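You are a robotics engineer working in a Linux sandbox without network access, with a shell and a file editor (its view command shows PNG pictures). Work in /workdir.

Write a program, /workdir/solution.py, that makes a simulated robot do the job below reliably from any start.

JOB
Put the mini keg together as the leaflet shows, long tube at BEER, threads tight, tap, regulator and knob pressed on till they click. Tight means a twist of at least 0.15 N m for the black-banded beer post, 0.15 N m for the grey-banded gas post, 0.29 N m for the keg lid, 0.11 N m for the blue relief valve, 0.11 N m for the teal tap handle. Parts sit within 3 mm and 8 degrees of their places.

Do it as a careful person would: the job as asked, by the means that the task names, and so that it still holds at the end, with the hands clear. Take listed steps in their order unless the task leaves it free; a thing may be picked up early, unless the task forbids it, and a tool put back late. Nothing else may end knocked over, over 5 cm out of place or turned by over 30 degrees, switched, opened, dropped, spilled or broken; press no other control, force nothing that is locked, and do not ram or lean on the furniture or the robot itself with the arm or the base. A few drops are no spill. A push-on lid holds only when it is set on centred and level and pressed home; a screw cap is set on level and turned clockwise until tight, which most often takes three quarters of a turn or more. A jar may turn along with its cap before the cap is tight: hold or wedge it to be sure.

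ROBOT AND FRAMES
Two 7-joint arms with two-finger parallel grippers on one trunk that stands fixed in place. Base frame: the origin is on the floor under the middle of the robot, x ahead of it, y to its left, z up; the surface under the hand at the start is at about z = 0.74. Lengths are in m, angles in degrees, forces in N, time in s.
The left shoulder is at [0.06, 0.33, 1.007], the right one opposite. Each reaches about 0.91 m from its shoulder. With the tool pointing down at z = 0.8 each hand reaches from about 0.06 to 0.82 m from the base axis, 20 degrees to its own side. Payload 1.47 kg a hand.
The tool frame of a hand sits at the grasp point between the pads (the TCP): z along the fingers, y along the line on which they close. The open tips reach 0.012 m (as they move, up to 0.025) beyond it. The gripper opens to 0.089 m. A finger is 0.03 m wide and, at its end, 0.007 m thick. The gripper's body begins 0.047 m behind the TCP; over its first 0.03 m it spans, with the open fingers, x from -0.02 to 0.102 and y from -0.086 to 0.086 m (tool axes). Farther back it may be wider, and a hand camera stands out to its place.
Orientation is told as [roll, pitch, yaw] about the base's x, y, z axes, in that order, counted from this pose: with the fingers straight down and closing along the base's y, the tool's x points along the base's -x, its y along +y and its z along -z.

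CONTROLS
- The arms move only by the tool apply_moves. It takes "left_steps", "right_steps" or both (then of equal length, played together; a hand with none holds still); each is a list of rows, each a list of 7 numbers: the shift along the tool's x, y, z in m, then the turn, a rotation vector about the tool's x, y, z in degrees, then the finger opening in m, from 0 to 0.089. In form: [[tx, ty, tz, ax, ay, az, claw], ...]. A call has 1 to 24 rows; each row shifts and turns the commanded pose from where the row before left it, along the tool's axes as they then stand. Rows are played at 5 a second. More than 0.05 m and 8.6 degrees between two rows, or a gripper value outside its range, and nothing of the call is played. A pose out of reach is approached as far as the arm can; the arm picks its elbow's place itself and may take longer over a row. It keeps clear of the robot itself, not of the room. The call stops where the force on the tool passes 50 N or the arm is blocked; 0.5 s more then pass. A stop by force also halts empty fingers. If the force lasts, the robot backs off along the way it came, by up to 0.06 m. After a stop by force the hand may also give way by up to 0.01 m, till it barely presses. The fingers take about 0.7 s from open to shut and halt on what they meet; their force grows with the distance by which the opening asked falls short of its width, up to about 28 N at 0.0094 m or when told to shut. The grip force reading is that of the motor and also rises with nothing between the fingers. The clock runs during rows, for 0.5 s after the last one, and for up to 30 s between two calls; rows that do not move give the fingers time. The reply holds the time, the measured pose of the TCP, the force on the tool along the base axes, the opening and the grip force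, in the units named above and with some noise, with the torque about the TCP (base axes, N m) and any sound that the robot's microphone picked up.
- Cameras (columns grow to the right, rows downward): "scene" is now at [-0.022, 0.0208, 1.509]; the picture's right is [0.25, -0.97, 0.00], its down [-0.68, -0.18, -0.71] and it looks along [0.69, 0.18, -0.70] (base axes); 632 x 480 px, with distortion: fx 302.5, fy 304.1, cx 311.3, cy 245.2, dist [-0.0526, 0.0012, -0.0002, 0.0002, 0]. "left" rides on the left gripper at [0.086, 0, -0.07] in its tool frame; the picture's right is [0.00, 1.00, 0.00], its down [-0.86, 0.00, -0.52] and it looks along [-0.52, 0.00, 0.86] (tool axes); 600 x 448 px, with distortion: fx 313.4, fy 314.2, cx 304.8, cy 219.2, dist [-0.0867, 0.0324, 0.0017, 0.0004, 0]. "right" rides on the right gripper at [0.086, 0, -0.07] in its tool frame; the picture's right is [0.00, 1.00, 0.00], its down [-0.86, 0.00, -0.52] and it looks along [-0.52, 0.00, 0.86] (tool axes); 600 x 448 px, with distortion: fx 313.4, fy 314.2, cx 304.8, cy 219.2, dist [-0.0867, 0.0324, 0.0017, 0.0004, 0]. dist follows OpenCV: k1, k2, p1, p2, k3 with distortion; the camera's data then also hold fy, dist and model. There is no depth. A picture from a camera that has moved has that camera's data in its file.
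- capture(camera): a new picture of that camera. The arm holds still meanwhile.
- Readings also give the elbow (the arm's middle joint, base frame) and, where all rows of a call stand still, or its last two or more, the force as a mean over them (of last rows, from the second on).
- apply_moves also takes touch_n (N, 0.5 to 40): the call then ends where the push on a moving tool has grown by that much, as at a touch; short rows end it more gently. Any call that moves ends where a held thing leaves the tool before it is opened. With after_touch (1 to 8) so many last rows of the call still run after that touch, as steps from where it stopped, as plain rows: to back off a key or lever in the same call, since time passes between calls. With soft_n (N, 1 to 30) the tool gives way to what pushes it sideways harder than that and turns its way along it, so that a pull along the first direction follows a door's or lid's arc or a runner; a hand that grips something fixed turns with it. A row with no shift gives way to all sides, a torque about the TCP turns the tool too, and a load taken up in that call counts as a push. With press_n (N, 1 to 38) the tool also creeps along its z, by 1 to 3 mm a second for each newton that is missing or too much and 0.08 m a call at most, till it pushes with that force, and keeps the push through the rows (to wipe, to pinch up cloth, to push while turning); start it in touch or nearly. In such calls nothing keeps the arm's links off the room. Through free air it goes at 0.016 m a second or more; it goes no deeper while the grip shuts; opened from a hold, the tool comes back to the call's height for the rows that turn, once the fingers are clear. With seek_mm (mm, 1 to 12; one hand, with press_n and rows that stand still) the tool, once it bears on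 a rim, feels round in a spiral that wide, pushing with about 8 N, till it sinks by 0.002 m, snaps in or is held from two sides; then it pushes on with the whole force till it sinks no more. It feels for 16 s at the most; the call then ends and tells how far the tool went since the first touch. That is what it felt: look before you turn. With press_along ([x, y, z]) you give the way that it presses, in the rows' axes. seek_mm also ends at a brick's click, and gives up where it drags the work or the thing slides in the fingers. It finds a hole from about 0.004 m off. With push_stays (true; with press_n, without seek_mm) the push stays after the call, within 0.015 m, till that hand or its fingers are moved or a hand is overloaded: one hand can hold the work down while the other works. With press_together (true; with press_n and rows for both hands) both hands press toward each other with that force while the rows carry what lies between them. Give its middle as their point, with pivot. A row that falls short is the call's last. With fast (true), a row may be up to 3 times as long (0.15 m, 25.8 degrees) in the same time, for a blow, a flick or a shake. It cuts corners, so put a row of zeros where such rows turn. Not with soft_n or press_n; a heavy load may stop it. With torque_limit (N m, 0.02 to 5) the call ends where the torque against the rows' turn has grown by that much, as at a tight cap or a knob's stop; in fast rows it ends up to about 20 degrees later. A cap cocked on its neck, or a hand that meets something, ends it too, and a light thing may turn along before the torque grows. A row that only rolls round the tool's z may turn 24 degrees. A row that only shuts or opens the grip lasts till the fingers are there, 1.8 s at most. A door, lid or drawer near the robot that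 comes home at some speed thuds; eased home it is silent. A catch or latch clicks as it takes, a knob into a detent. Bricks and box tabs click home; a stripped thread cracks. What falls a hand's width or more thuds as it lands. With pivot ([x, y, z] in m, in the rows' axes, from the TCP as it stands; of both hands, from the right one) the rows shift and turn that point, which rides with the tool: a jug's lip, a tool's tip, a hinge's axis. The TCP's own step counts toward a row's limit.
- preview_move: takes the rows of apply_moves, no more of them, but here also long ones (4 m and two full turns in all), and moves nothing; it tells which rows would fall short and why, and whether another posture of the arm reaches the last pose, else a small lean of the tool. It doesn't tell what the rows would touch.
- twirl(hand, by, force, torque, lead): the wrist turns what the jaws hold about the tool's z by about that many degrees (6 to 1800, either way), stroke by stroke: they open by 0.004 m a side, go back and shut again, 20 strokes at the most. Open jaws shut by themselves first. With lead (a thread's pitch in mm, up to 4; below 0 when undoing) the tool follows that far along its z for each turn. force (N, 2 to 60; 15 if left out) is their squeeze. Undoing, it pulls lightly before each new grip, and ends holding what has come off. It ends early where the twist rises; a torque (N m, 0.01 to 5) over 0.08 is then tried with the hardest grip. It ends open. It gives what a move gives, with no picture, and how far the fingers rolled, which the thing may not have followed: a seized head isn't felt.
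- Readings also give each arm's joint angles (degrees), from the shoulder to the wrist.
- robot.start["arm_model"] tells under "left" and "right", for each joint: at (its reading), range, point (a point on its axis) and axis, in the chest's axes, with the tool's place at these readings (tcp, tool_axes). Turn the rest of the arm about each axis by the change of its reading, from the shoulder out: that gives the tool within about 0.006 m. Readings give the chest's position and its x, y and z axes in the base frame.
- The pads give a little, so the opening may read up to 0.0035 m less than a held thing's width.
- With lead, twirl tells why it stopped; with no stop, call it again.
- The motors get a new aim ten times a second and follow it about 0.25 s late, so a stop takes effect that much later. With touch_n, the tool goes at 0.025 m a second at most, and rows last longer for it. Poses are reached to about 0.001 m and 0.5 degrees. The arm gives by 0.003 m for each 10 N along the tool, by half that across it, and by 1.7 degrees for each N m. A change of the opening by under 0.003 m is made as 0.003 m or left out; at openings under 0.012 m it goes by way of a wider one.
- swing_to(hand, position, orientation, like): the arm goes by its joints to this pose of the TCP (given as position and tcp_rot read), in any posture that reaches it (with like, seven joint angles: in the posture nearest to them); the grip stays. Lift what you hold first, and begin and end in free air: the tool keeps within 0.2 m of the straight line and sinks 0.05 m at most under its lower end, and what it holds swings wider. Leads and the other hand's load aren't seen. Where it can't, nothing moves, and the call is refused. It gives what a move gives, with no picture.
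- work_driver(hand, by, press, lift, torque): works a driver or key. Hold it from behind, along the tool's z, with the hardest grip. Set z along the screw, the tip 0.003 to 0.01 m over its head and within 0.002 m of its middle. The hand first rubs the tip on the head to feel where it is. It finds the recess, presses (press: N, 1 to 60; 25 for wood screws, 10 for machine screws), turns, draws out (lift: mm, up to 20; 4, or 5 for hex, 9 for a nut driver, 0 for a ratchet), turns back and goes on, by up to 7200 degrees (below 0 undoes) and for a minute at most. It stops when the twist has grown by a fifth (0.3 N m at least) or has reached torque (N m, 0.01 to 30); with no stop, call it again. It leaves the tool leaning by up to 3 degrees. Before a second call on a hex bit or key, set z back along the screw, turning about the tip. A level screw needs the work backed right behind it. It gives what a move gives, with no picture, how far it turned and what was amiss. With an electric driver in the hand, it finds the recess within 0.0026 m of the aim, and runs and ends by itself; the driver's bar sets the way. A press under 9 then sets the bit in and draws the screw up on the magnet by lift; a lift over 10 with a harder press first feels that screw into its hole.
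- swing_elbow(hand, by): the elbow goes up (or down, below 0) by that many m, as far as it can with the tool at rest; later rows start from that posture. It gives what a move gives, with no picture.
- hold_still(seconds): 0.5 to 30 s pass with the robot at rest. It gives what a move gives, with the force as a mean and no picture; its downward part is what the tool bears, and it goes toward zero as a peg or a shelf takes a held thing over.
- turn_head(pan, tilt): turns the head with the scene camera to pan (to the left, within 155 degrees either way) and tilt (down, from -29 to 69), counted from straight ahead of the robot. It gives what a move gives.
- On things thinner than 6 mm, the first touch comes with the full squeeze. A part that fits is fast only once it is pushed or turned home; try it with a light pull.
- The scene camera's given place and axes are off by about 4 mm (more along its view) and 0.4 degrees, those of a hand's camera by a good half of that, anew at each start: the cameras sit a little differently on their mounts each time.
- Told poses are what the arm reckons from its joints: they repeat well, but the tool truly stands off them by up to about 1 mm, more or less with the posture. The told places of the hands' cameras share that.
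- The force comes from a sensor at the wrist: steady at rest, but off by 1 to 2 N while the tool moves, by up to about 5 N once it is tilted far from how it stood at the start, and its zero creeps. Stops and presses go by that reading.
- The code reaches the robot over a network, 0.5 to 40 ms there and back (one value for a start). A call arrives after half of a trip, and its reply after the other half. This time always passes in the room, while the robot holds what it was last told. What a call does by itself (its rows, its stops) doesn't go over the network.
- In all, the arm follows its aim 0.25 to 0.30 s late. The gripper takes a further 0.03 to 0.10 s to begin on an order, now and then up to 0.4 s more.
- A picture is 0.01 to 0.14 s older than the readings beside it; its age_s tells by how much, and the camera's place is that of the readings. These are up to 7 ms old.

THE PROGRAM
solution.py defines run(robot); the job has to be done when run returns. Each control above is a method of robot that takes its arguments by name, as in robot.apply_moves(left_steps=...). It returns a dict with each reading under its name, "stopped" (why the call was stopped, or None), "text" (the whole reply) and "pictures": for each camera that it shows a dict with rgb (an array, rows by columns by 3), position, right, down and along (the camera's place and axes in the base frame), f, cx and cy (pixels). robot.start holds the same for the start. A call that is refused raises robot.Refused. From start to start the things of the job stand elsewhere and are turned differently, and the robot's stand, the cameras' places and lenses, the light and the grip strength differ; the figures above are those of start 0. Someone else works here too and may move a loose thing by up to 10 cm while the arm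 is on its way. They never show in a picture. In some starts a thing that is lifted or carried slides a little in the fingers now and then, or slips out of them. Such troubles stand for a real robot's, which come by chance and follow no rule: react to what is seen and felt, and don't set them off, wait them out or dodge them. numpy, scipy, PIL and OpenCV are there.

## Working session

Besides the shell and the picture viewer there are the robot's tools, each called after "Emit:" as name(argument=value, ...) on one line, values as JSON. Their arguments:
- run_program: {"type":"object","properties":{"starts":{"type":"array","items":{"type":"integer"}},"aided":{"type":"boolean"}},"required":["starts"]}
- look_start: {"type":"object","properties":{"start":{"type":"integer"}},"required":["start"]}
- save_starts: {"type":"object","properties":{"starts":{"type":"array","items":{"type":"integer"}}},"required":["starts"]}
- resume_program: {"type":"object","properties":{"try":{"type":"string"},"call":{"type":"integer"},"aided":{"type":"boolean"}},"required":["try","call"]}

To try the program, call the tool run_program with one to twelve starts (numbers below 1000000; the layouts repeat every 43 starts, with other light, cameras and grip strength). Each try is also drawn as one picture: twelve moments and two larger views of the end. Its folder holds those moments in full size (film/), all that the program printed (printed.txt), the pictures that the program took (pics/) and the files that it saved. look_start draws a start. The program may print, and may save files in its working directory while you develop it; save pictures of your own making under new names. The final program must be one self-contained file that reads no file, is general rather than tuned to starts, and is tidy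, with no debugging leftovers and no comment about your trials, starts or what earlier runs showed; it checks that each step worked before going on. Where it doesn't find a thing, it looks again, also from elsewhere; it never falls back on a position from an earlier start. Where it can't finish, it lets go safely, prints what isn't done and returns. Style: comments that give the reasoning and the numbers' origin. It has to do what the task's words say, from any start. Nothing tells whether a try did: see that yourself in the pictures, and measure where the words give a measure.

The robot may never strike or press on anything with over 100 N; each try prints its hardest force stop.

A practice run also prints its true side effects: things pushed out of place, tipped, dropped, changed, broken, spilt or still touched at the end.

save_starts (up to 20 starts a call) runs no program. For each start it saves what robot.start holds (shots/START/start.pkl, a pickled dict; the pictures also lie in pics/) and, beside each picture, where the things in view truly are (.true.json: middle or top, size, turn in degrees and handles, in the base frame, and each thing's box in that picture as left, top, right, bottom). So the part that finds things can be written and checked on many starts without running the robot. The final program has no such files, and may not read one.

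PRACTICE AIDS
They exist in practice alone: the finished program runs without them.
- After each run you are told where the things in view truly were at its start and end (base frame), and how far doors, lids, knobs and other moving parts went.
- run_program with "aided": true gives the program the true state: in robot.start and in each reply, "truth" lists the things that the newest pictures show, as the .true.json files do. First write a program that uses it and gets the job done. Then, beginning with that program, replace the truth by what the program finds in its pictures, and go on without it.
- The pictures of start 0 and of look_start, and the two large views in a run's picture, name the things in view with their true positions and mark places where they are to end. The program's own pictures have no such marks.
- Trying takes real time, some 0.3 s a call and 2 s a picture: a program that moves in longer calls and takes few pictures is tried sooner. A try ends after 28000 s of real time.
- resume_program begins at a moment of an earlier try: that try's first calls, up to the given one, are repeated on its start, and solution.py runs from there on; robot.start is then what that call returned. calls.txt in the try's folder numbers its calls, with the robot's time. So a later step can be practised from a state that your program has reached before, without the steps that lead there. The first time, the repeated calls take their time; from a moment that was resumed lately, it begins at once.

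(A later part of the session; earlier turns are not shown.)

```bash
cd /workdir; cat src/e_arm.py
```

```text
# ---------------------------------------------------------------------------------------------- the arms

class Arm:
    """One arm with its camera."""

    def __init__(self, robot, side):
        self.robot, self.side, self.sign = robot, side, 1 if side == "left" else -1
        self.shoulder = np.array([0.06, 0.33 * self.sign, 1.007])
        self.home = np.array([0.34, 0.58 * self.sign, 1.1, 30.0 * self.sign, 0])  # out of the way
        self.reply = robot.start
        self.aim = self.position, self.axes  # the commanded pose, which the rows build on
        self.claw = min(self.gap, 0.089)
        self.mount, self.cast = np.zeros(6), np.zeros(2)  # how its camera sits and tints
        self.held = None  # the part in the fingers, in the tool frame
        self.parked = False
        self.clicked = False
        self.misses = np.zeros((0, 5))  # poses at which something went wrong

    def reading(self, name):
        return np.array(self.reply[f"{self.side}_{name}"], float)

    @property
    def gap(self):
        return float(self.reading("finger_gap"))

    @property
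    def position(self):
        return self.reading("position")

    @property
    def axes(self):
        return Rotation.from_euler("xyz", self.reading("tcp_rot"), degrees=True).as_matrix() * [-1, 1, -1]

    @property
    def pose(self):
        """The commanded pose. Its heading is not wrapped: it counts the turns of the last joint."""
        position, axes = self.aim
        rough = self.azimuth(position) + self.sign * self.reading("joint angles")[6]
        heading = rough + wrap(bearing(axes[:, 1]) + 90 - rough)
        return np.array([*position, heading, np.degrees(np.arctan2(axes[2, 0], -axes[2, 2]))])

    @property
    def load(self):
        """The held part in the base frame."""
        return self.held.moved(self.axes, self.position)

    def grips(self, width):
        """Whether the fingers stand at that width, or on anything. The pads give, and a hexagon is 4 mm wider over its corners."""
        return self.gap > 0.003 if width is None else abs(self.gap - width) < min(0.005, 0.3 * width)

    def missed(self, pose, why):
        """Notes a pose, so that others are preferred from now on, and gives the mishap."""
        self.misses = np.vstack([self.misses, pose])
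        return Mishap(why)

    def azimuth(self, points):
        return bearing(points[..., :3] - self.shoulder)

    def stretch(self, poses):
        """How far shoulder and wrist are apart. The wrist lies 0.247 behind the TCP and 0.076 beside the tool's axis."""
        fingers = axes_of(poses)[..., 2]
        span = poses[..., :3] - 0.247 * fingers - self.shoulder
        along = (span * fingers).sum(-1)
        return np.hypot(np.linalg.norm(span - along[..., None] * fingers, axis=-1) - 0.076, along)

    def wrist(self, poses):
        """The bend of the wrist and the turn of the last joint with the elbow up. Upper arm and forearm are
        0.298 and 0.351 long, and the forearm's axis dips by 12.7 degrees more than its line."""
        axes = axes_of(poses)
        fingers, forearm = axes[..., 2], poses[..., :3] - self.shoulder
        for _ in range(4):
            outward = unit(forearm - fingers * (forearm * fingers).sum(-1, keepdims=True))
            span = poses[..., :3] - 0.247 * fingers - 0.076 * outward - self.shoulder
            length = np.linalg.norm(span, axis=-1)
            corner = np.arccos(np.clip((length ** 2 + 0.351 ** 2 - 0.298 ** 2) / (2 * 0.351 * length), -1, 1))
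            forearm = tool_axes(bearing(span), 90 - 12.7 + np.degrees(np.arcsin(span[..., 2] / length) - corner))[..., 2]
        bend = np.degrees(np.arccos(np.clip((forearm * fingers).sum(-1), -1, 1)))
        return bend, np.degrees(np.arctan2((forearm * axes[..., 1]).sum(-1), (forearm * axes[..., 0]).sum(-1)))

    def supple(self, poses):
        """Whether the wrist gets to each pose with some room: the last joint has 175 degrees either way, and
        a wrist that comes out straight may bend on to the wrong side."""
        bend, turn = self.wrist(poses)
        return (bend > 14) & (abs(turn) < WRIST)

    def crossing(self, poses):
        """How far the wrist is over on the other side, or too close before the trunk; there the elbow folds over."""
        wrist = poses[..., :3] - 0.247 * axes_of(poses)[..., 2]
        across = -self.sign * wrist[..., 1]
        return np.maximum(across - 0.1, np.minimum(0.32 - wrist[..., 0], across + 0.25))

    def within_reach(self, poses):
        """Draws poses that lie too far out toward the shoulder."""
        poses = poses.copy()
        for _ in range(8):
            excess = np.maximum(self.stretch(poses) - REACH, 0)
            poses[..., :3] -= level(self.azimuth(poses)) * excess[..., None]
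        return poses

    def points(self, poses, gap, extra=()):
        """The hand, further points of the tool frame, and the underside of the forearm at each pose."""
        axes = axes_of(poses)
        hand = poses[:, None, :3] + np.vstack([hand_points(round(gap, 3)), *extra]) @ axes.transpose(0, 2, 1)
        fingers = axes[:, :, 2]
        back = self.shoulder - poses[:, :3] + 0.247 * fingers
        wrist = self.shoulder - back + 0.076 * unit(back - fingers * (back * fingers).sum(1, keepdims=True))
        # The forearm is 45 mm in radius; the elbow lies at least 60 mm over the middle of the line to the shoulder.
        spine = wrist[:, None] + (self.shoulder + 0.12 * UP - wrist)[:, None] * np.linspace(0, 0.5, 8)[:, None]
        across = unit(np.cross(back, UP))[:, None]
        return np.hstack([hand] + [spine + 0.045 * (across * np.sin(a) - UP * np.cos(a)) for a in (-1.4, -0.7, 0, 0.7, 1.4)])

    def call(self, control, aim=None, free=False, **arguments):
        """The aim is reckoned from the rows, since under load the arm stands off it; a stop puts it where the
        tool is. In free air the arm rests within 0.5 mm of it, and it is drawn a third of the way to the reading."""
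        try:
            self.reply = getattr(self.robot, control)(**arguments)
        except self.robot.Refused as refusal:
            raise Mishap(f"{control} was refused: {refusal}")
        self.aim, stopped = (self.position, self.axes), self.reply["stopped"]
        self.clicked |= any(sound in self.reply["text"].partition("heard:")[2] for sound in ("snap", "click"))
        if aim and not stopped:
            shift, turn = self.position - aim[0], Rotation.from_matrix(aim[1].T @ self.axes).as_rotvec()
            if not free:
                self.aim = aim
            elif np.linalg.norm(shift) < 0.002 and np.linalg.norm(turn) < 0.025:
                self.aim = aim[0] + shift / 3, aim[1] @ Rotation.from_rotvec(turn / 3).as_matrix()
        if self.held and "left the tool" in (stopped or ""):
            kind, self.held = self.held.kind, None
            raise Mishap(f"the {kind} slipped out")
        return stopped

    def play(self, poses, claws=None, **options):
        """Goes through the poses; returns why it was stopped, or None."""
        return self.send([(pose[:3], axes_of(pose)) for pose in poses], claws, **options)

    def send(self, frames, claws=None, **options):
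        self.parked = False
        claws = np.broadcast_to(self.claw if claws is None else claws, len(frames)).clip(0, 0.089)
        for first in range(0, len(frames), 24):
            rows, (position, axes) = [], self.aim
            for (there, turned), self.claw in zip(frames[first:first + 24], claws[first:]):
                turn = Rotation.from_matrix(axes.T @ turned).as_rotvec(degrees=True)
                rows.append(np.round([*axes.T @ (there - position), *turn, self.claw], 6).tolist())
                position, axes = there, turned
            stopped = self.call("apply_moves", (position, axes), **{f"{self.side}_steps": rows}, **options)
            if stopped:
                return stopped
        return None

    def stay(self, rows=2, claw=None, **options):
        """Rows that stand still: to work the fingers, to press, or to read a mean force."""
        return self.send([self.aim] * rows, claw, **options)

    def line(self, goal, stride=0.03, turn=7.0, settle=0, **options):
        """Moves straight to the pose."""
        return self.play(between(self.pose, goal, stride, turn) + [goal] * settle, **options)

    def lower(self, depth, force, stride=0.002):
        """Goes straight down until it touches something with that force; tells whether it did."""
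        return self.line(shifted(self.pose, -depth * UP), stride, touch_n=force) is not None

    def press(self, force, **options):
        """Presses straight down and lets up again."""
        self.stay(1 if options else 8, press_n=force, press_along=(self.axes.T @ -UP).tolist(), **options)
        # The arm gives by 0.3 mm a newton along the tool and by half that across it, so the aim lies beyond the reading.
        load = self.axes.T @ self.reading("contact_force")
        self.aim = self.position - self.axes @ (load * [0.15, 0.15, 0.3]) * MM, self.axes
        self.send([(self.position, self.axes)] * 2)
        if self.reading("contact_force")[2] > 6:
            self.line(shifted(self.pose, self.reading("contact_force")[2] * 0.3 * MM * UP), settle=1)

    def pull(self):
        """Tells by a light pull whether the part in the fingers is fast; if it is not, it ends lifted by 10 mm."""
        down, height = self.pose, self.position[2]
        fast = self.line(shifted(down, 0.01 * UP), 1.25 * MM, touch_n=5) is not None and self.position[2] < height + 0.004
        if fast:
            self.line(np.append(at_height(down, min(height, self.position[2])), down[3:]))
        return fast

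    def twist(self, point):
        """The torque on the hand about the upright through that point, against a clockwise turn."""
        return (self.reading("wrist_torque") + np.cross(self.position - point, self.reading("contact_force")))[2]

    def sort_joints(self):
        """The elbow wanders as the arm works, which uses up the wrist's range, and a wrist that has come out straight
        may have bent on to the wrong side. Both are put right only high up, since the forearm swings about meanwhile."""
        joints = self.reading("joint angles")
        if joints[5] < 0:
            self.line(self.within_reach(shifted(self.pose, (1.17 - self.position[2]) * UP)), free=True)
            rotation = Rotation.from_matrix(axes_of(self.home) * [-1, 1, -1]).as_euler("xyz", degrees=True)
            with suppress(Mishap):
                self.call("swing_to", hand=self.side, position=[*self.home[:2], 1.17], orientation=rotation.tolist(),
                          like=[-42, -10, 0, 90, 0, 100, 0])
        elif 40 < abs(joints[2]) < 90 and self.position[2] > 0.96:
            self.call("swing_elbow", hand=self.side, by=0.3)

    def look(self):
        """A picture from the hand, with the fingers left out of all matching."""
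        self.reply = {**self.reply, **self.robot.capture(camera=self.side)}
        view = View(self.reply["pictures"][self.side], self.mount, (self.position, self.axes), self.cast)
        for box in finger_boxes(self.gap):
            view.hide(self.position + corners(box + np.array([[-MM], [MM]])) @ self.axes.T)
        return view

    def viewpoint(self, target, heading, tilt, height):
        """A pose with the camera at that height over the target, which then shows above the finger tips."""
        axes = tool_axes(heading, tilt)
        sight = axes @ unit(np.array([-0.34, 0, 1]))
        return self.within_reach(np.array([*target + sight * height / sight[2] - axes @ CAMERA, heading, tilt], float))


def between(start, goal, stride, turn):
    """Poses in even steps from just after the start to the goal."""
    change = goal - start
    count = int(np.ceil(max(np.linalg.norm(change[:3]) / stride, np.hypot(*change[3:]) / turn, 1)))
    return [start + change * share for share in np.arange(1, count + 1) / count]


def through(corners, stride, turn):
    """Poses along the corners, with a pause at each, so that it is not cut."""
    path = []
    for here, there in zip(corners, corners[1:]):
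        if abs(there - here).max() > 0.002:
            path += between(here, there, stride, turn) + [there]
    return np.array(path + corners[-1:])
```

```bash
cd /workdir; cat src/f_plan.py
```

```text
# ---------------------------------------------------------------------------------------------- planning

# How far from where it stood the keg may be slid. At 5 cm it would be out of place, and tightening can add 7 mm.
LEEWAYS = (0.026, 0.038)
Move = namedtuple("Move", "cost arm hold piece pick goal place")


class Room:
    """What stands on the table, and the choice of grips and poses among it."""

    def __init__(self, arms):
        self.arms = arms
        self.keg, self.leaflet = Keg(), Leaflet()
        self.loose = []  # the parts that are not on the keg yet
        self.fixtures = []
        self.stand = []
        self.keg_home = None

    def fence(self):
        """Keeps the hands away from what belongs to the bench: the flat valve rest to the
        right of the keg, and the neighbouring kits and their cards, half a metre to each side."""
        self.keg_home = self.keg.site(MIDDLE, TABLE)
        x, y = self.keg_home[:2]
        self.fixtures = [[x - 0.03, y - 0.27, x - 0.03, y - 0.27, 0.025, TABLE + 0.01]]
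        for side, card in ((-1, 0.53), (1, 0.61)):
            self.fixtures += [[x - 0.3, y + side * 0.68, x + 0.4, y + side * 0.68, 0.1, 0.95],
                              [x + 0.27, y + side * card, x + 0.27, y + side * 0.9, 0.1, 1.0]]

    def table(self):
        """Spots all over the free table, 4 mm apart. Its front edge is 0.24 before the keg."""
        spots = self.keg_home + mesh(np.arange(-0.232, 0.3, 0.004), around(0.52, 0.004), [0])
        return spots[(clearance(spots[:, None] + 0.02 * UP, [*self.keg.columns(), *self.fixtures]) > 0.003)
                     & (self.leaflet.clearance(spots[:, None]) > 0)]

    def likely(self, piece):
        """A weight for a sighting: less for a fallen part, and less toward the neighbouring kits and under the leaflet."""
        x, y, _ = piece.middle - self.keg_home
        fallen = 0.6 if piece.kind == "long tube" else 0.9  # any straight edge looks somewhat like that tube
        return (1 if abs(piece.lean) < 5 else fallen) * (1 if x < 0.255 and abs(y) < 0.445 else 0.4)

    def note_stand(self):
        """The stand shows by what is in it: the long tube at one end, a poppet at the other."""
        feet = np.array([piece.foot for piece in self.loose if TABLE + 0.005 < piece.foot[2] and piece.upright])
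        if len(feet) > 1 and not self.stand:
            spans = apart(feet[:, None], feet)
            a, b = feet[list(np.unravel_index(spans.argmax(), spans.shape))]
            if 0.08 < spans.max() < 0.16:
                reach = unit(at_height(b - a, 0)) * (0.152 - spans.max())
                self.stand = [[*(a - reach)[:2], *(b + reach)[:2], 0.034, STAND]]

    def clearance(self, points, without=None, keg=True):
        """For each set of points, the least distance to anything on the table but that part."""
        parts = [column for piece in self.loose if piece is not without for column in piece.columns()]
        columns = parts + (list(self.keg.columns()) if keg else []) + self.fixtures + self.stand
        return np.minimum(clearance(points, columns), self.leaflet.clearance(points))

    def costs(self, arm, poses, hold, rise, without=None):
        """How awkward each pose is for working on the held part there; infinite where it can't be done."""
        stretch = np.maximum(arm.stretch(poses), arm.stretch(shifted(poses, rise * UP)))
        missed = (abs(wrap(poses[:, None] - arm.misses)) < [0.03, 0.03, 0.12, 25, 8]).all(2).sum(1)
        able = np.flatnonzero(arm.supple(poses) & (stretch <= REACH) & (arm.crossing(poses) < 0.09)
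                              & (TILTS[0] < poses[:, 4]) & (poses[:, 4] < TILTS[1]))
        costs = np.full(len(poses), np.inf)
        if len(able):
            sight = CAMERA + (hold.piece.middle - CAMERA) * np.linspace(0, 0.6, 6)[:, None]
            points = arm.points(poses[able], hold.opening, [sight])
            room = np.where(points[..., 2].min(1) > TABLE, self.clearance(points, without), 0)
            bend, turn = arm.wrist(poses[able])
            costs[able] = (np.where(room > 0.5 * MM, 3 * (1 - room.clip(0, 0.02) / 0.02) ** 2, np.inf)
                           + (turn / 170) ** 4 + (30 - bend).clip(0) / 10 + 15 * (stretch[able] - 0.6).clip(0)
                           + 15 * (0.33 - stretch[able]).clip(0) + 15 * arm.crossing(poses[able]).clip(0) + 6 * missed[able])
        return costs

    def best_pose(self, arm, hold, goal, rise, without=None, prefer=None):
        """The cost of the hand's best pose for the held part being where the goal is, and that pose."""
        poses = hold.choices(goal)
        costs = self.costs(arm, poses, hold, rise, without)
        if prefer == "room to turn":  # a screw's first stroke follows at once, clockwise
            free = np.isfinite(costs) & (wrap(poses[:, 3] - arm.azimuth(poses)) > 15 - WRIST)
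            run = np.cumprod([np.roll(free, shift) for shift in range(24)], axis=0).sum(0)
            costs = costs + 2 * (1 - run / 24) ** 2
        elif prefer is not None:
            costs = costs + abs(wrap(poses[:, 3] - prefer)) / 300
        return costs.min(), poses[costs.argmin()]

    def handling(self, piece, grip, shift=None):
        """The cost, arm, hold and pose to work on something with a nearly upright hand. One that is
        to be shifted is taken with the fingers closing along the shift: so they keep it from tipping."""
        options = []
        for arm in self.arms:
            for hold in (Hold(piece.kind, tilt, grip) for tilt in (0, 5, 10, 20)):
                poses = hold.choices(piece) if shift is None else hold.poses(piece.foot, bearing(shift) + np.array([-90, 90]))
                costs = self.costs(arm, poses, hold, hold.rise)
                if shift is not None:
                    costs[arm.stretch(shifted(poses, shift + hold.rise * UP)) > REACH] = np.inf
                options.append((costs.min() + hold.tilt / 4 + 0.5 * arm.parked, arm, hold, poses[costs.argmin()]))
        return min(options, key=lambda option: option[0])

    def holds(self, piece):
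        """The ways to take the part, the plainest first, each with its cost."""
        kind, nosed = piece.kind, piece.nose is not None
        if piece.lying:  # standing it up takes a quarter turn of the hand, so it starts from far to one side
            lean, roll = piece.attitude
            for tilt, way in mesh([0, -30, 60, -35, 65, 30, -25, 55], [1, -1]):
                width, lowest = GRIPS[kind] if abs(np.sin(np.radians(roll))) > 0.7 else LYING[kind]
                # From the side of its foot, the pads' low corner has to reach on to a slender part's wide end.
                lowest += 19 * (way * tilt > 0 and kind in TOPPLERS)
                yield 1 + abs(tilt) / 60, Hold(kind, tilt, (width, lowest), way * 90 + roll if nosed else None, way * lean)
        elif not piece.upright:
            for tilt in (60, -30):
                yield 2, Hold(kind, tilt, (GRIPS[kind][0], 2), lean=180)
        else:
            for tilt in (0, 5, -5, 10, -10, 15, 20, -20, 25, 30, -30, 35, 40, 45, 50, 55):
                for turn in (0, 180) if nosed else (None,) if kind != "gasket" or abs(tilt) <= 10 else ():
                    yield abs(tilt) / (2 if kind == "gasket" else 15), Hold(kind, tilt, None, turn)  # a tilted pad misses its low wall
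            # With the spout or gauge in the way of the fingers, the pin on top can be taken from any side.
            for tilt in (0, 10, -10, 20, 30, 40, 50) if nosed else ():
                for turn in np.arange(0, 360, 15.0):
                    yield 3 + abs(tilt) / 15, Hold(kind, tilt, PINS[kind], turn)

    def goal(self, step, hold):
        """The part as it rests on its place; one that falls into it, as far down as the fingers can go with it."""
        return self.keg.part(step, step.rest if step.fixing else max(step.rest, step.entry + 1.5 * MM - hold.lowest))

    def clutches(self, piece):
        """The rough ways to take a fallen part, or the gasket from far off."""
        shares = (0.5, 0.12, 0.88) if piece.kind == "long tube" else (0.5,)
        for tilt, skew, share in mesh([0, -15, 15, 30, 45, 60], np.arange(0, 360, 15.0), shares) if piece.lying or piece.shape.ring else ():
            clutch = Clutch(piece, tilt, skew, share)
            if clutch.opening < 0.085:  # askew, the part is more likely to spring from the pads
                yield 6 + abs(tilt) / 30 + abs(np.sin(np.radians(2 * skew))), clutch

    def grips(self, piece, holds=None):
        """The holds and arms that get at the part where it is, cheapest first, each with the least that a move with it costs."""
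        grips = [(cost + self.best_pose(arm, hold, piece, hold.rise, piece)[0] + 0.3 * arm.parked, arm, hold)
                 for cost, hold in holds or self.holds(piece) for arm in self.arms]
        return sorted((grip for grip in grips if np.isfinite(grip[0])), key=lambda grip: grip[0])

    def access(self, piece):
        """The least cost of getting at a part."""
        grips = self.grips(piece) or self.grips(piece, self.clutches(piece))
        return grips[0][0] if grips else np.inf

    def move(self, piece, grips, target):
        """The best of these grips to take the part to a target, which is its step or a stop on the table; None if none does."""
        best = None
        for cost, arm, hold in grips:
            if best and cost >= best.cost:
                continue
            goal, rise, prefer = target, 0.04, None
            if isinstance(target, Step):
                goal, prefer = self.goal(target, hold), "room to turn" if target.fixing == "screw" else None
                rise = max(target.entry + 0.015 - goal.foot[2], hold.clear)
            elif goal.lying and not piece.lying:  # the fingers reach lower than it does; it falls the last few millimetres
                goal = goal.moved(np.eye(3), 0.009 * UP)
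            placing, place = self.best_pose(arm, hold, goal, rise, piece, prefer)
            if cost + placing < (best.cost if best else np.inf):
                best = Move(cost + placing, arm, hold, piece, None, goal if isinstance(target, Step) else target, place)
        return best and best._replace(pick=self.best_pose(best.arm, best.hold, piece, best.hold.rise, piece, best.place[3])[1])

    def free_spots(self, piece):
        """Places on the table's near half, roomiest first, where a part can be put down."""
        spots = self.keg_home + mesh(np.arange(-0.17, 0.03, 0.02), around(0.3, 0.02), [0])
        room = self.clearance(spots[:, None] + 0.015 * UP, piece) - 0.1 * abs(spots[:, 1])
        room[apart(spots, piece.foot) < 0.05 * piece.upright] = -1
        found = []
        while len(found) < 5 and room.max() > piece.shape.radius:
            found.append(spots[room.argmax()])
            room[apart(spots, found[-1]) < 0.08] = -1
        return found

    def stops(self, piece, upright):
        """The part as it could be put down on its way: upright or lying."""
        attitude = STANDING if upright else piece.attitude if piece.lying else FALLEN[piece.kind][0]
        for spot in self.free_spots(piece):
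            headings = np.arange(0, 360, 45.0) if piece.kind in NOSES or not upright else [0]
            for stop in (Piece.at(piece.kind, np.append(spot, heading), attitude) for heading in headings):
                if self.clearance(stop.points()[None], piece)[0] > 0.004:
                    yield stop

    def plan(self, piece, step):
        """The next move for a part: onto the keg, or else to a stop from where that is easier. None if there is none."""
        grips = self.grips(piece)
        best = self.move(piece, grips, step) if piece.upright or piece.kind in TOPPLERS else None
        if best and best.cost < 9:
            return best
        for upright in (True,) if piece.upright else (False,) if piece.kind in TOPPLERS else (True, False):
            best = self.detour(piece, grips, upright, step, best)
            if best:
                return best
        return self.detour(piece, self.grips(piece, self.clutches(piece))[:12], piece.upright, step)

    def detour(self, piece, grips, upright, step, best=None):
        """The move to the stop from which the part goes on most easily, unless the best one so far is better."""
        firsts = filter(None, (self.move(piece, grips, stop) for stop in self.stops(piece, upright)))
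        for first in sorted(firsts, key=lambda move: move.cost)[:12 if upright else None]:
            stop = first.goal
            second = self.move(stop, self.grips(stop), step if upright or piece.kind in TOPPLERS else Piece.at(stop.kind, stop.place, STANDING))
            total = first.cost + 3 + (second.cost if second else 20)
            if total < (best.cost if best else np.inf) and (second or not piece.upright):
                best = first._replace(cost=total)
                if second and second.cost < 5:
                    break
        return best

    def room_for(self, piece):
        """The slide of the keg, within its leeway and over free table, after which a hand gets at the
        part best; with the arm, hold and pose that take the keg by its neck or lid. None if none helps."""
        start, best, least = self.keg.place, None, self.access(piece) + 3
        neck, width = Piece("lid", self.keg.site(MIDDLE, DECK)), 2 * (NECK if self.keg.tops[MIDDLE][0] is NECK else SHAPES["lid"]).radius
        outline = self.keg.site(MIDDLE, TABLE + 0.005) + 0.102 * level(np.arange(0, 360, 5.0))
        gap = min(self.clearance(outline[None], keg=False)[0], 0.004)
        for leeway, way in mesh(LEEWAYS, np.arange(0, 360, 30.0)):
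            shift = at_height(self.keg_home + leeway * level(way) - start, 0)
            if np.linalg.norm(shift) > 0.008 and self.clearance(outline + shift * np.linspace(0.2, 1, 5)[:, None, None], keg=False).min() >= gap:
                cost, *handling = self.handling(neck, (width / MM, 8), shift)
                self.keg.place = start + shift
                cost = cost / 4 + 150 * leeway + self.access(piece)
                self.keg.place = start
                if cost < least:
                    best, least = (shift, *handling), cost
        return best

    def clearing(self, piece):
        """The move that takes a neighbour out of a part's way, or None."""
        loose = self.loose
        for other in sorted(loose, key=lambda other: apart(other.middle, piece.middle))[1:4]:
            self.loose = [one for one in loose if one is not other]
            helps, self.loose = np.isfinite(self.access(piece)), loose
            if helps and other.place[2] < TABLE + 0.005:
                grips = self.grips(other)
                moves = list(filter(None, (self.move(other, grips, stop) for stop in self.stops(other, other.upright))))
                if moves:
                    return min(moves, key=lambda move: move.cost)
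        return None

    def swing(self, arm, hold, foot, through=None):
        """The widest range of headings, highest first, over which the hand can turn the part on its axis."""
        headings = arm.azimuth(foot) + around(160, 10)
        free = np.isfinite(self.costs(arm, hold.poses(foot, headings), hold, hold.clear))
        edges = np.flatnonzero(np.diff([0, *free, 0])).reshape(-1, 2)
        ranges = [(headings[end - 1], headings[first]) for first, end in edges]
        if through is not None:
            ranges = [(high, low) for high, low in ranges if low - 10 <= through <= high + 10] or [(through, through)]
        return max(ranges, key=lambda pair: pair[0] - pair[1], default=(0, 0))

    def turner(self, kind, foot, arm=None, hold=None):
        """The arm and the hold that turn a part on the keg in the fewest strokes, the present ones if they are nearly as good."""
        def cost(pair):
            high, low = self.swing(*pair, foot)
            return 360 / max(high - low - 40, 1) + abs(pair[1].tilt) / 4 + 0.6 * (pair[1] is not hold) + 0.6 * (pair[0] is not arm)
        fresh = [(other, Hold(kind, tilt)) for other in self.arms for tilt in (0, 5, 10, 15, 20)]
        return min(fresh + ([(arm, hold)] if hold else []), key=cost)
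```

```bash
cd /workdir; sed -n 1,300p src/g_job.py
```

```text
# ---------------------------------------------------------------------------------------------- the work

# Where the camera looks, ahead of the keg and to the arm's side of it: first, and if a part is missing then.
SWEEPS = [((0.15, 0.13), (0.13, 0.34), (-0.01, 0.34), (-0.04, 0.1)), ((0.22, 0.02), (0.2, 0.25), (0.03, 0.46), (-0.13, 0.2))]
# Offsets at which a tube's or poppet's tip tries its hole, which takes it from about 1 mm off.
PECKS = np.vstack([np.zeros(3), 1.4 * MM * level(np.arange(0, 360, 60.0)), 2.7 * MM * level(np.arange(0, 360, 30.0))])


class Job:
    def __init__(self, robot):
        self.robot = robot
        self.arms = [Arm(robot, "right"), Arm(robot, "left")]
        self.room = Room(self.arms)
        self.keg = self.room.keg
        self.steps = list(STEPS)  # those still to do
        self.move = None  # the latest one in which a part was taken
        self.offered = None  # the part that is due, once it has been lowered onto its place

    def run(self):
        self.insist(self.first_look)
        while self.steps:
            self.do(self.steps[0])
            self.keg.add(self.steps.pop(0))
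            self.room.loose = [piece for piece in self.room.loose if any(step.kind == piece.kind for step in self.steps)]
        for arm in self.arms:
            self.insist(self.park, arm)

    def insist(self, action, *arguments):
        """Gives a move or a look that is cut short two more tries."""
        for _ in range(2):
            try:
                return action(*arguments)
            except Mishap as mishap:
                print(mishap)
                self.let_go()
        return action(*arguments)

    def do(self, step):
        """Works at a step until it has felt right and the part is seen on its place."""
        seated = self.offered = None
        for arm in self.arms:
            arm.clicked = False
        for _ in range(10):
            try:
                firm = self.finish(step, seated) if seated else self.mount(step)
            except Mishap as mishap:
                print(f"{step.kind}: {mishap}")
                self.let_go()
                firm = False
            again, seated = seated is not None, self.insist(self.inspect, step)
            if firm and seated and (seated.foot[2] < step.home + 0.004 or again and step.fixing):
                return
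            if not seated or again and not firm:
                self.insist(self.survey)
                if step.kind not in self.missing() and not (firm and self.doubtful(step)):
                    seated = None
                elif firm:  # it is nowhere else, so it is where it was felt
                    return
        raise Mishap("too many tries")

    def doubtful(self, step):
        return all(piece.score < 0.25 for piece in self.room.loose if piece.kind == step.kind)

    # ------------------------------------------------------------------ getting about

    def fly(self, arm, goal, claw=0.0):
        """Goes up, across at the lowest height that leaves 25 mm to everything, and down. Where the wrist would not
        follow on the straight way, the hand crosses nearly upright. The fingers take their new opening once they are up."""
        arm.sort_joints()
        start, goal = arm.pose, goal.copy()
        goal[3] = arm.azimuth(goal) + wrap(goal[3] - arm.azimuth(goal))
        load, most = [arm.held.points()] if arm.held else [], -1
        pending = list(self.offered.columns()) if self.offered and not arm.held else []
        for height in max(start[2], goal[2]) + np.arange(0, 0.45, 0.015):
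            corners = [shifted(pose, (height - pose[2]) * UP) for pose in (start, goal)]
            if not arm.supple(arm.within_reach(through(corners, 0.02, 4))).all():
                corners[1:1] = [np.append(pose[:4], np.clip(pose[4], -8, 8)) for pose in corners]
            points = arm.points(arm.within_reach(through(corners, 0.02, 8)), max(arm.gap, claw), load)
            room = min(self.room.clearance(points).min(), clearance(points, pending).min(), points[..., 2].min() - TABLE)
            if room > most:
                most, best = room, corners
            if room > 0.025 or height > 1.25:
                break
        path = arm.within_reach(through([start, *best, goal], *((0.04, 8.0) if arm.held else (0.07, 18.0))))
        claws = np.where(np.maximum.accumulate(path[:, 2]) < best[0][2] - 0.003, arm.claw, claw)
        if arm.play(path, claws, fast=not arm.held, free=True):
            raise arm.missed(goal, "the arm was stopped on its way")
        if np.linalg.norm(arm.position - path[-1, :3]) > 0.005 or abs(arm.pose - path[-1])[3:].max() > 3:
            arm.call("swing_elbow", hand=arm.side, by=0.3)
            arm.line(path[-1], settle=2, free=True)
            if np.linalg.norm(arm.position - path[-1, :3]) > 0.005:
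                raise arm.missed(goal, "the arm fell short")

    def park(self, arm):
        if not arm.parked:
            self.fly(arm, arm.home)
            arm.parked = True

    def travel(self, arm, goal, claw=0.0):
        for other in self.arms:
            if other is not arm:
                self.park(other)
        self.fly(arm, goal, claw)

    def rise(self, arm, height):
        """Goes straight up, as far as the arm reaches."""
        goal = shifted(arm.pose, height * UP)
        while arm.stretch(goal) > REACH + 0.005 and goal[2] > arm.position[2] + 0.01:
            goal[2] -= 0.005
        arm.line(goal, stride=0.02, free=True)

    def let_go(self):
        """Puts a carried part back where it came from, and opens and lifts the hands."""
        for arm in self.arms:
            if arm.held:
                with suppress(Mishap):
                    self.put_back(self.move)
            if arm.held:  # it cannot be carried there, so it is set down on whatever is under it
                with suppress(Mishap):
                    arm.lower(arm.position[2] - TABLE, 4, 0.01)
                arm.held = None
            if not arm.parked:
                arm.stay(1, claw=max(arm.claw, arm.gap + 0.012))
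                self.rise(arm, 0.04)

    # ------------------------------------------------------------------ looking round

    def find_keg(self):
        """Spots the keg and the leaflet with the head, well enough to steer clear of them."""
        for arm in self.arms:
            self.park(arm)
        self.robot.turn_head(pan=0, tilt=50)
        scene = View(self.robot.capture(camera="scene")["pictures"]["scene"])
        if self.keg.spot(scene) < 0.3:
            raise Mishap("the keg was not seen")
        return scene

    def first_look(self):
        """Each hand looks at the keg from three sides, which also tells how its camera sits, and over its half of the table."""
        self.room.leaflet.fit([self.find_keg()], self.keg.place + [0.22, 0, 0], 0.08, 14)
        seen_at, close_ups, views = self.keg.place.copy(), [], []
        for arm in self.arms:
            target, close = self.keg.site(MIDDLE, DECK + 0.012), []
            for turn, tilt, height in ((-100, 0, 0.2), (100, 0, 0.2), (0, 20, 0.17)):
                self.travel(arm, arm.viewpoint(target, arm.azimuth(target) + turn, tilt, height))
                close.append(arm.look())
            self.keg.fit(close, 0.018, 9)
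            wide = self.sweep(arm, SWEEPS[0])
            arm.mount = self.keg.calibrate(close, finger_tip(wide))
            arm.cast = self.keg.cast(close)
            for view in close + wide:
                view.remount(arm.mount)
                view.cast = arm.cast
            close_ups += close
            views += close + wide
        self.keg.learn(close_ups)
        # The head sees the leaflet off by as much as the keg.
        self.room.leaflet.fit(views, self.room.leaflet.place + (self.keg.place - seen_at) * [1, 1, 0], 0.008, 2)
        self.room.fence()
        self.take_stock(views)

    def sweep(self, arm, targets):
        """Pictures of the arm's half of the table."""
        views = []
        for ahead, aside in targets:
            self.travel(arm, arm.viewpoint(self.keg.site(MIDDLE, TABLE) + [ahead, aside * arm.sign, 0], 0.0, 22.0, 0.38))
            views.append(arm.look())
        return views

    def missing(self):
        wanted = [step.kind for step in self.steps]
        for piece in self.room.loose:
            wanted.remove(piece.kind)
        return wanted

    def survey(self):
        """Looks over the table anew. If the part that is due is not seen, it looks from other places too,
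        and then on top of the keg, where steel on steel makes every sighting doubtful."""
        views, kind = [], self.steps[0].kind
        for targets in SWEEPS:
            for arm in sorted(self.arms, key=lambda arm: arm.parked):
                views += self.sweep(arm, targets)
            self.take_stock(views)
            if kind not in self.missing():
                return
        views.append(self.view_keg(arm))
        found = [pair for attitude in (STANDING, *FALLEN[kind]) for pair in sightings(views, self.keg, kind, self.keg.deck(), attitude)]
        score, piece = max(found, key=lambda pair: pair[0], default=(0, None))
        if score > 0.2:
            piece.score = 0.0
            self.room.loose.append(piece)

    def take_stock(self, views):
        """Finds the parts that are still loose, upright or fallen over."""
        wanted = [step.kind for step in self.steps]
        spots, found = self.room.table(), []
        taken = occupied(views, self.keg, spots)
        for kind in dict.fromkeys(wanted):
            found += sightings(views, self.keg, kind, spots + (IN_STAND.get(kind, TABLE) - TABLE) * UP, STANDING)
            for attitude in FALLEN[kind]:
                found += sightings(views, self.keg, kind, taken, attitude)
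        self.found = found = [(score * self.room.likely(piece), piece) for score, piece in found]
        self.room.loose = []
        for score, piece in share_out(found, wanted):
            piece.score = score
            self.room.loose += [piece] * int(score > 0.14)
        if "gas post" in wanted:
            posts = sorted(((pallor(views, self.keg, piece), piece) for piece in self.room.loose if piece.shape is POST), key=lambda pair: pair[0])
            for (pale, piece), kind in zip(posts, ("beer post", "gas post")):
                piece.kind = "gas post" if len(posts) == 1 and pale > 0.2 else kind
        self.room.note_stand()

    def view_keg(self, arm, aslant=False):
        """Looks down on the keg and finds its place anew; with the head first if it is not near where it was."""
        for least in (0.8, 0.6):
            target, height = self.keg.site(MIDDLE, DECK + 0.03), 0.2 + (arm.held.shape.height if arm.held else 0)
            self.travel(arm, arm.viewpoint(target, *((arm.azimuth(target) - 140 * arm.sign, -12.0, 0.15) if aslant else (0.0, 20.0, height))))
            view = arm.look()
            if arm.held:
                view.hide(arm.load.points())
            if self.keg.follow(view, 0.045, 30, least):
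                return view
            self.find_keg()
        raise Mishap("the keg was not found again")

    def inspect(self, step):
        """The part as it is seen on its place on the keg, or None."""
        view = self.view_keg(min(self.arms, key=lambda arm: arm.parked), aslant=step.kind == "gasket")
        if step.kind == "gasket":
            return gasket_on(view, self.keg, step)
        return part_on(view, self.keg, step) if self.offered else None

    # ------------------------------------------------------------------ taking and putting down

    def fetch(self, step):
        """Picks the part up, by way of the table if no one grip serves both ends."""
        for _ in range(8):
            pieces = [piece for piece in self.room.loose if piece.kind == step.kind]
            if not pieces:
                raise Mishap("it was not found")
            move = self.room.plan(pieces[0], step) or self.make_room(pieces[0])
            if move and self.approach(move.arm, move.hold, move.pick, move.piece):
                self.take(move)
                if move.goal.foot[2] > TABLE + 0.031:
                    return move
                self.put_down(move)
                if isinstance(move.hold, Clutch):
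                    self.survey()
        raise Mishap("it could not be fetched")

    def make_room(self, piece):
        """Slides the keg away from a part that no hand gets at, or else gives the move that takes a neighbour away."""
        slide = self.room.room_for(piece)
        if not slide:
            move = self.room.clearing(piece)
            if not move:
                raise Mishap("no hand gets at it")
            return move
        shift, arm, hold, pose = slide
        self.travel(arm, shifted(pose, hold.rise * UP), hold.opening)
        self.descend(arm, hold, pose)
        self.grasp(arm, hold.width)
        # The hand takes some 10 N of the keg's weight. It lags behind its aim under that load, which is made up for.
        start, goal = arm.position, arm.position + shift
        arm.line(shifted(arm.pose, 0.006 * UP), 0.002)
        for _ in range(2):
            arm.line(shifted(arm.pose, at_height(goal - arm.position, 0)), 0.004, settle=1)
            if arm.position[2] > start[2] + 0.006:  # it tips
                break
        self.keg.place = self.keg.place + at_height(arm.position - start, 0)
        arm.line(np.append(at_height(arm.position, start[2]), arm.pose[3:]), 0.002, settle=1)
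        self.release(arm, hold)
        self.view_keg(arm)
        return None

    def approach(self, arm, hold, pose, piece):
        """Looks at the part from just over it and lowers the open fingers round it.
        Tells False instead if it stands elsewhere than planned for."""
        self.travel(arm, shifted(pose, hold.rise * UP), hold.opening)
        view = arm.look()
        found = self.confirm(view, piece)
        if not found:
            raise arm.missed(pose, "it is no longer where it was")
        if piece.kind == "gas post" and piece in self.room.loose and self.mistaken(view, found):
            for other in self.room.loose:
                if other.shape is POST:
                    other.kind = "beer post" if other is piece else "gas post"
            return False
        turned, moved = wrap(found.heading - piece.heading) * (piece.lying or piece.nose is not None), apart(found.middle, piece.middle)
        before, piece.foot, piece.axis, piece.nose = piece.attitude, found.foot, found.axis, found.nose
        if moved > 0.005 or abs(turned) > 10 or not np.allclose(found.attitude, before, atol=10):
            return False
        heading = arm.pose[3] + turned
        self.descend(arm, hold, hold.poses(piece.foot, np.array([heading]), hold.tilt - pose[4])[0])
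        return True

    def confirm(self, view, piece):
        """The part as a close picture shows it, or None. From afar a stubby or a fallen one looks much the same any way round."""
```

```bash
cd /workdir; sed -n 301,570p src/g_job.py
```

```text
        score, found = refit([view], self.keg, piece, 0.008, 12)
        # The paint tells little where a spout hides the body, or where the lid's top mirrors the wood.
        if not found.lying and (view.hide_nose(found) or piece.kind == "lid"):
            found.foot, fit = locate(view, found.shape, piece.foot, 0.008, piece.axis)
            score = max(score, fit / 2)
        if piece in self.room.loose and (piece.kind in STUBBY or not piece.upright or score < 0.12):
            least, spots = max(1.15 * score, 0.2), piece.place[:3] + square_grid(0.004, 0.004)
            for attitude in (STANDING, *FALLEN[piece.kind], *[HEADLONG] * (piece.kind in STUBBY)):
                for other, otherwise in sightings([view], self.keg, piece.kind, spots, attitude):
                    if other > least:
                        least, score, found = other, other, otherwise
            found = way_up(view, found) if piece.kind in STUBBY and not found.lying else found
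        return found if score > 0.12 else None

    def mistaken(self, view, post):
        """Whether a close picture shows the band from the side, and black."""
        return abs(unit(view.position - post.middle) @ post.axis) < 0.9 and pallor([view], self.keg, post) < 0.25

    def descend(self, arm, hold, pose):
        pose[3] = arm.pose[3] + wrap(pose[3] - arm.pose[3])
        above = shifted(pose, (hold.rise - 0.01) * UP)
        if arm.play(between(arm.pose, above, 0.005, 5) + between(above, pose, 0.005, 5) + [pose], touch_n=5, free=True):
            if arm.position[2] > pose[2] + 0.002:
                raise arm.missed(pose, "the fingers met something on the way down")

    def grasp(self, arm, width, claw=0.0):
        arm.stay(1, claw=claw)
        if not arm.grips(width):
            raise arm.missed(arm.pose, f"the fingers shut to {arm.gap / MM:.0f} mm")

    def take(self, move):
        arm, hold, self.move, self.offered = move.arm, move.hold, move, None
        self.grasp(arm, hold.width)
        arm.held = hold.draw_in(move.piece.moved(arm.axes.T, -arm.axes.T @ arm.position))
        self.room.loose.remove(move.piece)
        self.rise(arm, 0.035)

    def put_down(self, move):
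        arm = move.arm
        self.fly(arm, shifted(move.place, 0.03 * UP))
        # The sensor is off by up to 2 N as the arm sets out, so the light touch is kept for the last of the way.
        if not arm.lower(0.024, 6, 0.004):
            arm.lower(0.018, 2.5)
        load = arm.load
        self.room.loose.insert(0, Piece.at(load.kind, np.array([*load.middle[:2], move.goal.place[2], load.heading]), move.goal.attitude))
        self.release(arm, move.hold)

    def put_back(self, move):
        """Puts the carried part down where it came from, or elsewhere if the hand, as it now holds it, does not get there."""
        upright = move.piece.kind not in TOPPLERS and move.piece.upright
        stops = [move.piece, *self.room.stops(move.piece, upright)]
        moves = (self.room.move(move.piece, [(0, move.arm, move.hold)], stop) for stop in stops)
        self.put_down(next(filter(None, moves), move._replace(goal=move.piece, place=move.pick)))

    def release(self, arm, hold):
        arm.held = None
        arm.stay(1, claw=hold.opening - 0.004)
        self.rise(arm, hold.rise)

    # ------------------------------------------------------------------ onto the keg

    def mount(self, step):
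        """Fetches the part, sets it on and makes it fast. Tells whether that felt right."""
        move = self.fetch(step)
        arm, hold = move.arm, move.hold
        self.seat(arm, hold, step, move.place[3])
        if step.fixing == "screw":
            return self.screw(step, arm.load.foot, arm, hold)
        if step.fixing == "snap":
            arm.press(26)
        self.release(arm, hold)
        return arm.clicked or not step.fixing

    def finish(self, step, piece):
        """Makes a part fast that is already on its place: turns it on, or presses it down with the
        finger tips, which also feel whether its top is where it belongs."""
        if step.fixing == "screw":
            return self.screw(step, piece.foot)
        if step.kind == "gasket":
            return self.wipe_down(step, piece)
        arm, pose = self.fingertips_over(piece.foot + (piece.shape.height + 0.003) * UP)
        arm.lower(0.037 + piece.foot[2] - step.home, 7)
        arm.press(28 if step.fixing else 10)
        home = abs(arm.position[2] - pose[2] + 0.003 + piece.foot[2] - step.home) < 0.002
        self.rise(arm, 0.03)
        return home and (not step.fixing or any(arm.clicked for arm in self.arms))

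    def fingertips_over(self, point, shift=None):
        """Brings shut fingers to 30 mm over the point. Gives the arm and its pose with the tips at that point."""
        cost, arm, _, pose = self.room.handling(Piece("lid", point), (0, 0), shift)
        if np.isinf(cost):
            raise Mishap("there is no room to press on it")
        self.travel(arm, shifted(pose, 0.03 * UP))
        return arm, pose

    def wipe_down(self, step, gasket):
        """The gasket drops the last 14 mm and may stick on the neck. The finger tips press on
        its high side and slide outward till they, 14 mm thick, go down beside the neck."""
        out = -unit(at_height(gasket.axis, 0))
        if out.any():
            arm, _ = self.fingertips_over(self.keg.site(MIDDLE, step.entry + 0.002) + 0.024 * out, 0.008 * out)
            arm.lower(0.034, 3)
            arm.line(shifted(arm.pose, 0.008 * out), MM, settle=4, press_n=5, press_along=(arm.axes.T @ -UP).tolist())
            self.rise(arm, 0.035)
        return True

    def hover(self, arm, hold, step, heading):
        """Holds the part off to the side of its place as the camera sees it, so that both show."""
        pose = hold.poses(self.keg.site(step.site, step.entry), np.array([heading]))[0]
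        sight = unit(hold.piece.foot - CAMERA)
        aside = axes_of(pose) @ np.cross(sight, [0, 1, 0]) * (min(self.keg.tops[step.site][0].radius, 0.023) + max(hold.piece.shape.radius, 0.014))
        if step.kind == "long tube":  # its end has to show against bare steel: behind the port, away from the labels
            aside = 0.022 * level(heading + 90)
            aside *= np.sign(aside @ (self.keg.site(MIDDLE, 0) + 0.07 * level(self.keg.place[2]) - pose[:3]))
        self.fly(arm, shifted(pose, aside + (0.012 + max(0, -aside[2])) * UP))

    def sight(self, arm, hold, step):
        """Measures the part in the hand and its place on the keg in one picture, so that the camera's errors cancel.
        The place is the mean of what the labels and its own outline tell; None if neither shows where it was."""
        view = arm.look()
        arm.held = hold.piece = in_hand(view, hold)
        view.hide(arm.load.points())
        shape, z = self.keg.tops[step.site]
        feet = [self.keg.site(step.site, z)] if self.keg.follow(view, 0.003, 0) else []
        foot, fit = locate(view, shape, self.keg.site(step.site, z), 0.0014 if feet else 0.0028)
        feet += [foot] * int(fit > 0.25)
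        return np.mean(feet, 0) if feet else None

    def seat(self, arm, hold, step, heading):
        """Sets the part on its place, and a threaded one into its thread. After a miss it looks at the
        keg anew, and from the third try on it aims round the place."""
        for attempt, miss in enumerate([np.zeros(3)] * 2 + list(2.5 * MM * level(np.array([0, 180, 90, 270.0]) + heading))):
            if attempt in (1, 4):
                self.view_keg(arm)
            self.hover(arm, hold, step, heading)
            if not arm.grips(hold.width):
                raise Mishap("it has shifted in the fingers")
            tilt, target = hold.tilt, self.sight(arm, hold, step)
            if abs(hold.tilt - tilt) > 6:  # it has tipped between the pads, and the hand has to tip back as far
                cost, pose = self.room.best_pose(arm, hold, self.room.goal(step, hold), 0.02, prefer=heading)
                if np.isinf(cost):
                    raise Mishap("it has tipped in the fingers")
                heading = pose[3]
                self.hover(arm, hold, step, heading)
                target = self.sight(arm, hold, step)
            if target is None and attempt == 0:
                continue
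            target = self.keg.site(step.site, DECK) if target is None else target
            if self.set_on(arm, hold, step, target + miss, attempt > 0):
                if step.fixing != "screw" or self.catch_thread(arm, hold, step):
                    return
            arm.stay(1, claw=0.0)
            if arm.line(shifted(arm.pose, max(step.entry + 0.008 - arm.load.foot[2], 0) * UP), 0.002, touch_n=7):
                arm.held = None
                raise Mishap("it is stuck on its place")
        raise Mishap("it would not go on")

    def set_on(self, arm, hold, step, target, wary):
        """Lowers the part until it touches, and tells by the depth whether it went in."""
        heading, goal = arm.pose[3], self.room.goal(step, hold)
        self.offered = goal
        if step.kind in NOSES:
            heading += wrap(hold.heading(goal.nose) - heading)
        rest = goal.foot[2]
        over = hold.poses(at_height(target, step.entry + 0.006), np.array([heading]))[0]
        beside = shifted(over, max(0, arm.pose[2] - over[2]) * UP)
        arm.play(between(arm.pose, beside, 0.02, 7) + between(beside, over, 0.01, 7) + [over], free=True)
        if step.kind in TOPPLERS:
            # A push would tip these in the fingers, so they only peck. Once the tip is in, they go down along their own axis.
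            for peck in PECKS:
                arm.play([shifted(arm.pose, (over[2] - 0.003 - arm.pose[2]) * UP)] + [shifted(over, peck - 0.003 * UP)] * 2, free=True)
                if not arm.lower(0.009, 2.5, 1.3 * MM):
                    axis = arm.load.axis
                    arm.line(shifted(arm.pose, axis * (rest - arm.load.foot[2]) / axis[2]), 0.005, touch_n=8)
                    break
        else:
            # A push slides it in over the chamfers; from farther off it has to feel for the hole.
            arm.lower(step.entry + 0.006 - rest + 0.004, 7)
            if arm.load.foot[2] > rest + 0.003 or (wary and step.fixing == "screw"):
                arm.press(8, seek_mm=4)
        return arm.load.foot[2] < rest + 0.003

    # ------------------------------------------------------------------ threads

    def catch_thread(self, arm, hold, step):
        """Gives the part its first stroke, and tells whether the thread holds it."""
        foot = arm.load.foot
        _, low = self.room.swing(arm, hold, foot, arm.pose[3])
        arm.stay(1, claw=arm.gap - 0.005)
        self.stroke(arm, hold, step, foot, low)
        return arm.pull()

    def regrip(self, step, foot, arm, hold):
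        """Changes to the hand and the grip that turn the part best: upright, only the last joint has to move."""
        better, grip = self.room.turner(step.kind, foot, arm, hold)
        if grip is not hold:
            piece, (heading, _) = Piece(step.kind, foot), self.room.swing(better, grip, foot)
            if hold:
                heading -= (heading - arm.pose[3]) % 60 * ("post" in step.kind)  # onto flats of the hexagon
                self.release(arm, hold)
            if not any(self.approach(better, grip, grip.poses(piece.foot, np.array([heading]))[0], piece) for _ in range(2)):
                raise Mishap("it was not found again on the keg")
            foot[:] = piece.foot
            self.grasp(better, grip.width, grip.width - 0.005)
        return better, grip

    def screw(self, step, foot, arm=None, hold=None):
        """Turns the part clockwise stroke by stroke, fast and with a light grip until the twist rises, and then tight."""
        if arm:
            arm.held = None
        arm, hold = self.regrip(step, foot, arm, hold)
        high, low = self.room.swing(arm, hold, foot, arm.pose[3])
        turned, width = 0.0, arm.gap
        while turned < 2400:
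            if arm.pose[3] < low + 40:
                back = high - arm.pose[3]
                back -= back % 60 * ("post" in step.kind)
                if back < 30:
                    raise Mishap("there is no room to turn it")
                arm.stay(1, claw=width + 0.01)
                headings = arm.pose[3] + np.linspace(0, back, 1 + int(np.ceil(back / 20)))
                arm.play(hold.poses(foot, np.append(headings[1:], [headings[-1]] * 2)), fast=True, free=True)
            self.grasp(arm, width, width - 0.004)
            start = arm.pose[3]
            if self.stroke(arm, hold, step, foot, low) and arm.pose[3] > low + 15 and self.tighten(arm, hold, step, foot, low, width):
                self.release(arm, hold)
                return True
            turned += max(start - arm.pose[3], 30)
        raise Mishap("it does not get tight")

    def stroke(self, arm, hold, step, foot, low):
        """Turns down to that heading, following the thread. Tells whether the twist stopped it:
        0.07 N m is more than a free thread takes and less than the light grip passes on."""
        start, stride = arm.pose[3], 23.5 if abs(hold.tilt) < 2 else 12
        headings = np.linspace(start, low, 1 + max(1, int(np.ceil((start - low) / stride))))[1:]
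        feet = foot - np.outer(np.minimum((start - headings) / 360 * step.pitch, max(0, foot[2] - step.home)), UP)
        stopped = arm.play(hold.poses(feet, headings), torque_limit=0.07, fast=True)
        foot[2] -= min((start - arm.pose[3]) / 360 * step.pitch, max(0, foot[2] - step.home))
        return stopped is not None

    def tighten(self, arm, hold, step, foot, low, width):
        """Turns on with the hardest grip, a few degrees at a time and with the twist read at rest. Tells whether
        it reached 1.3 times what is asked, or, where the pads or the keg slip before that, at least 1.1 times."""
        arm.stay(1, claw=width + 0.008)
        slack, twists = arm.twist(foot), [0.0]
        self.grasp(arm, width)
        while arm.pose[3] > low and max(twists) < 1.3 * step.twist:
            if len(twists) > 7 and max(twists[-7:]) < max(twists[:-7]) + 0.01:
                return max(twists) > 1.1 * step.twist
            turned = arm.pose - [0, 0, 0, 3 if twists[-1] < 0.7 * step.twist else 1, 0]
            arm.play(hold.poses(foot, turned[3:4]))
            twists.append(arm.twist(foot) - slack)
        return max(twists) >= 1.3 * step.twist


def run(robot):
    job = Job(robot)
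    try:
        job.run()
    except Mishap as mishap:
        job.let_go()
        print(f"Not finished ({mishap}); left to do:", ", ".join(step.kind for step in job.steps))
```

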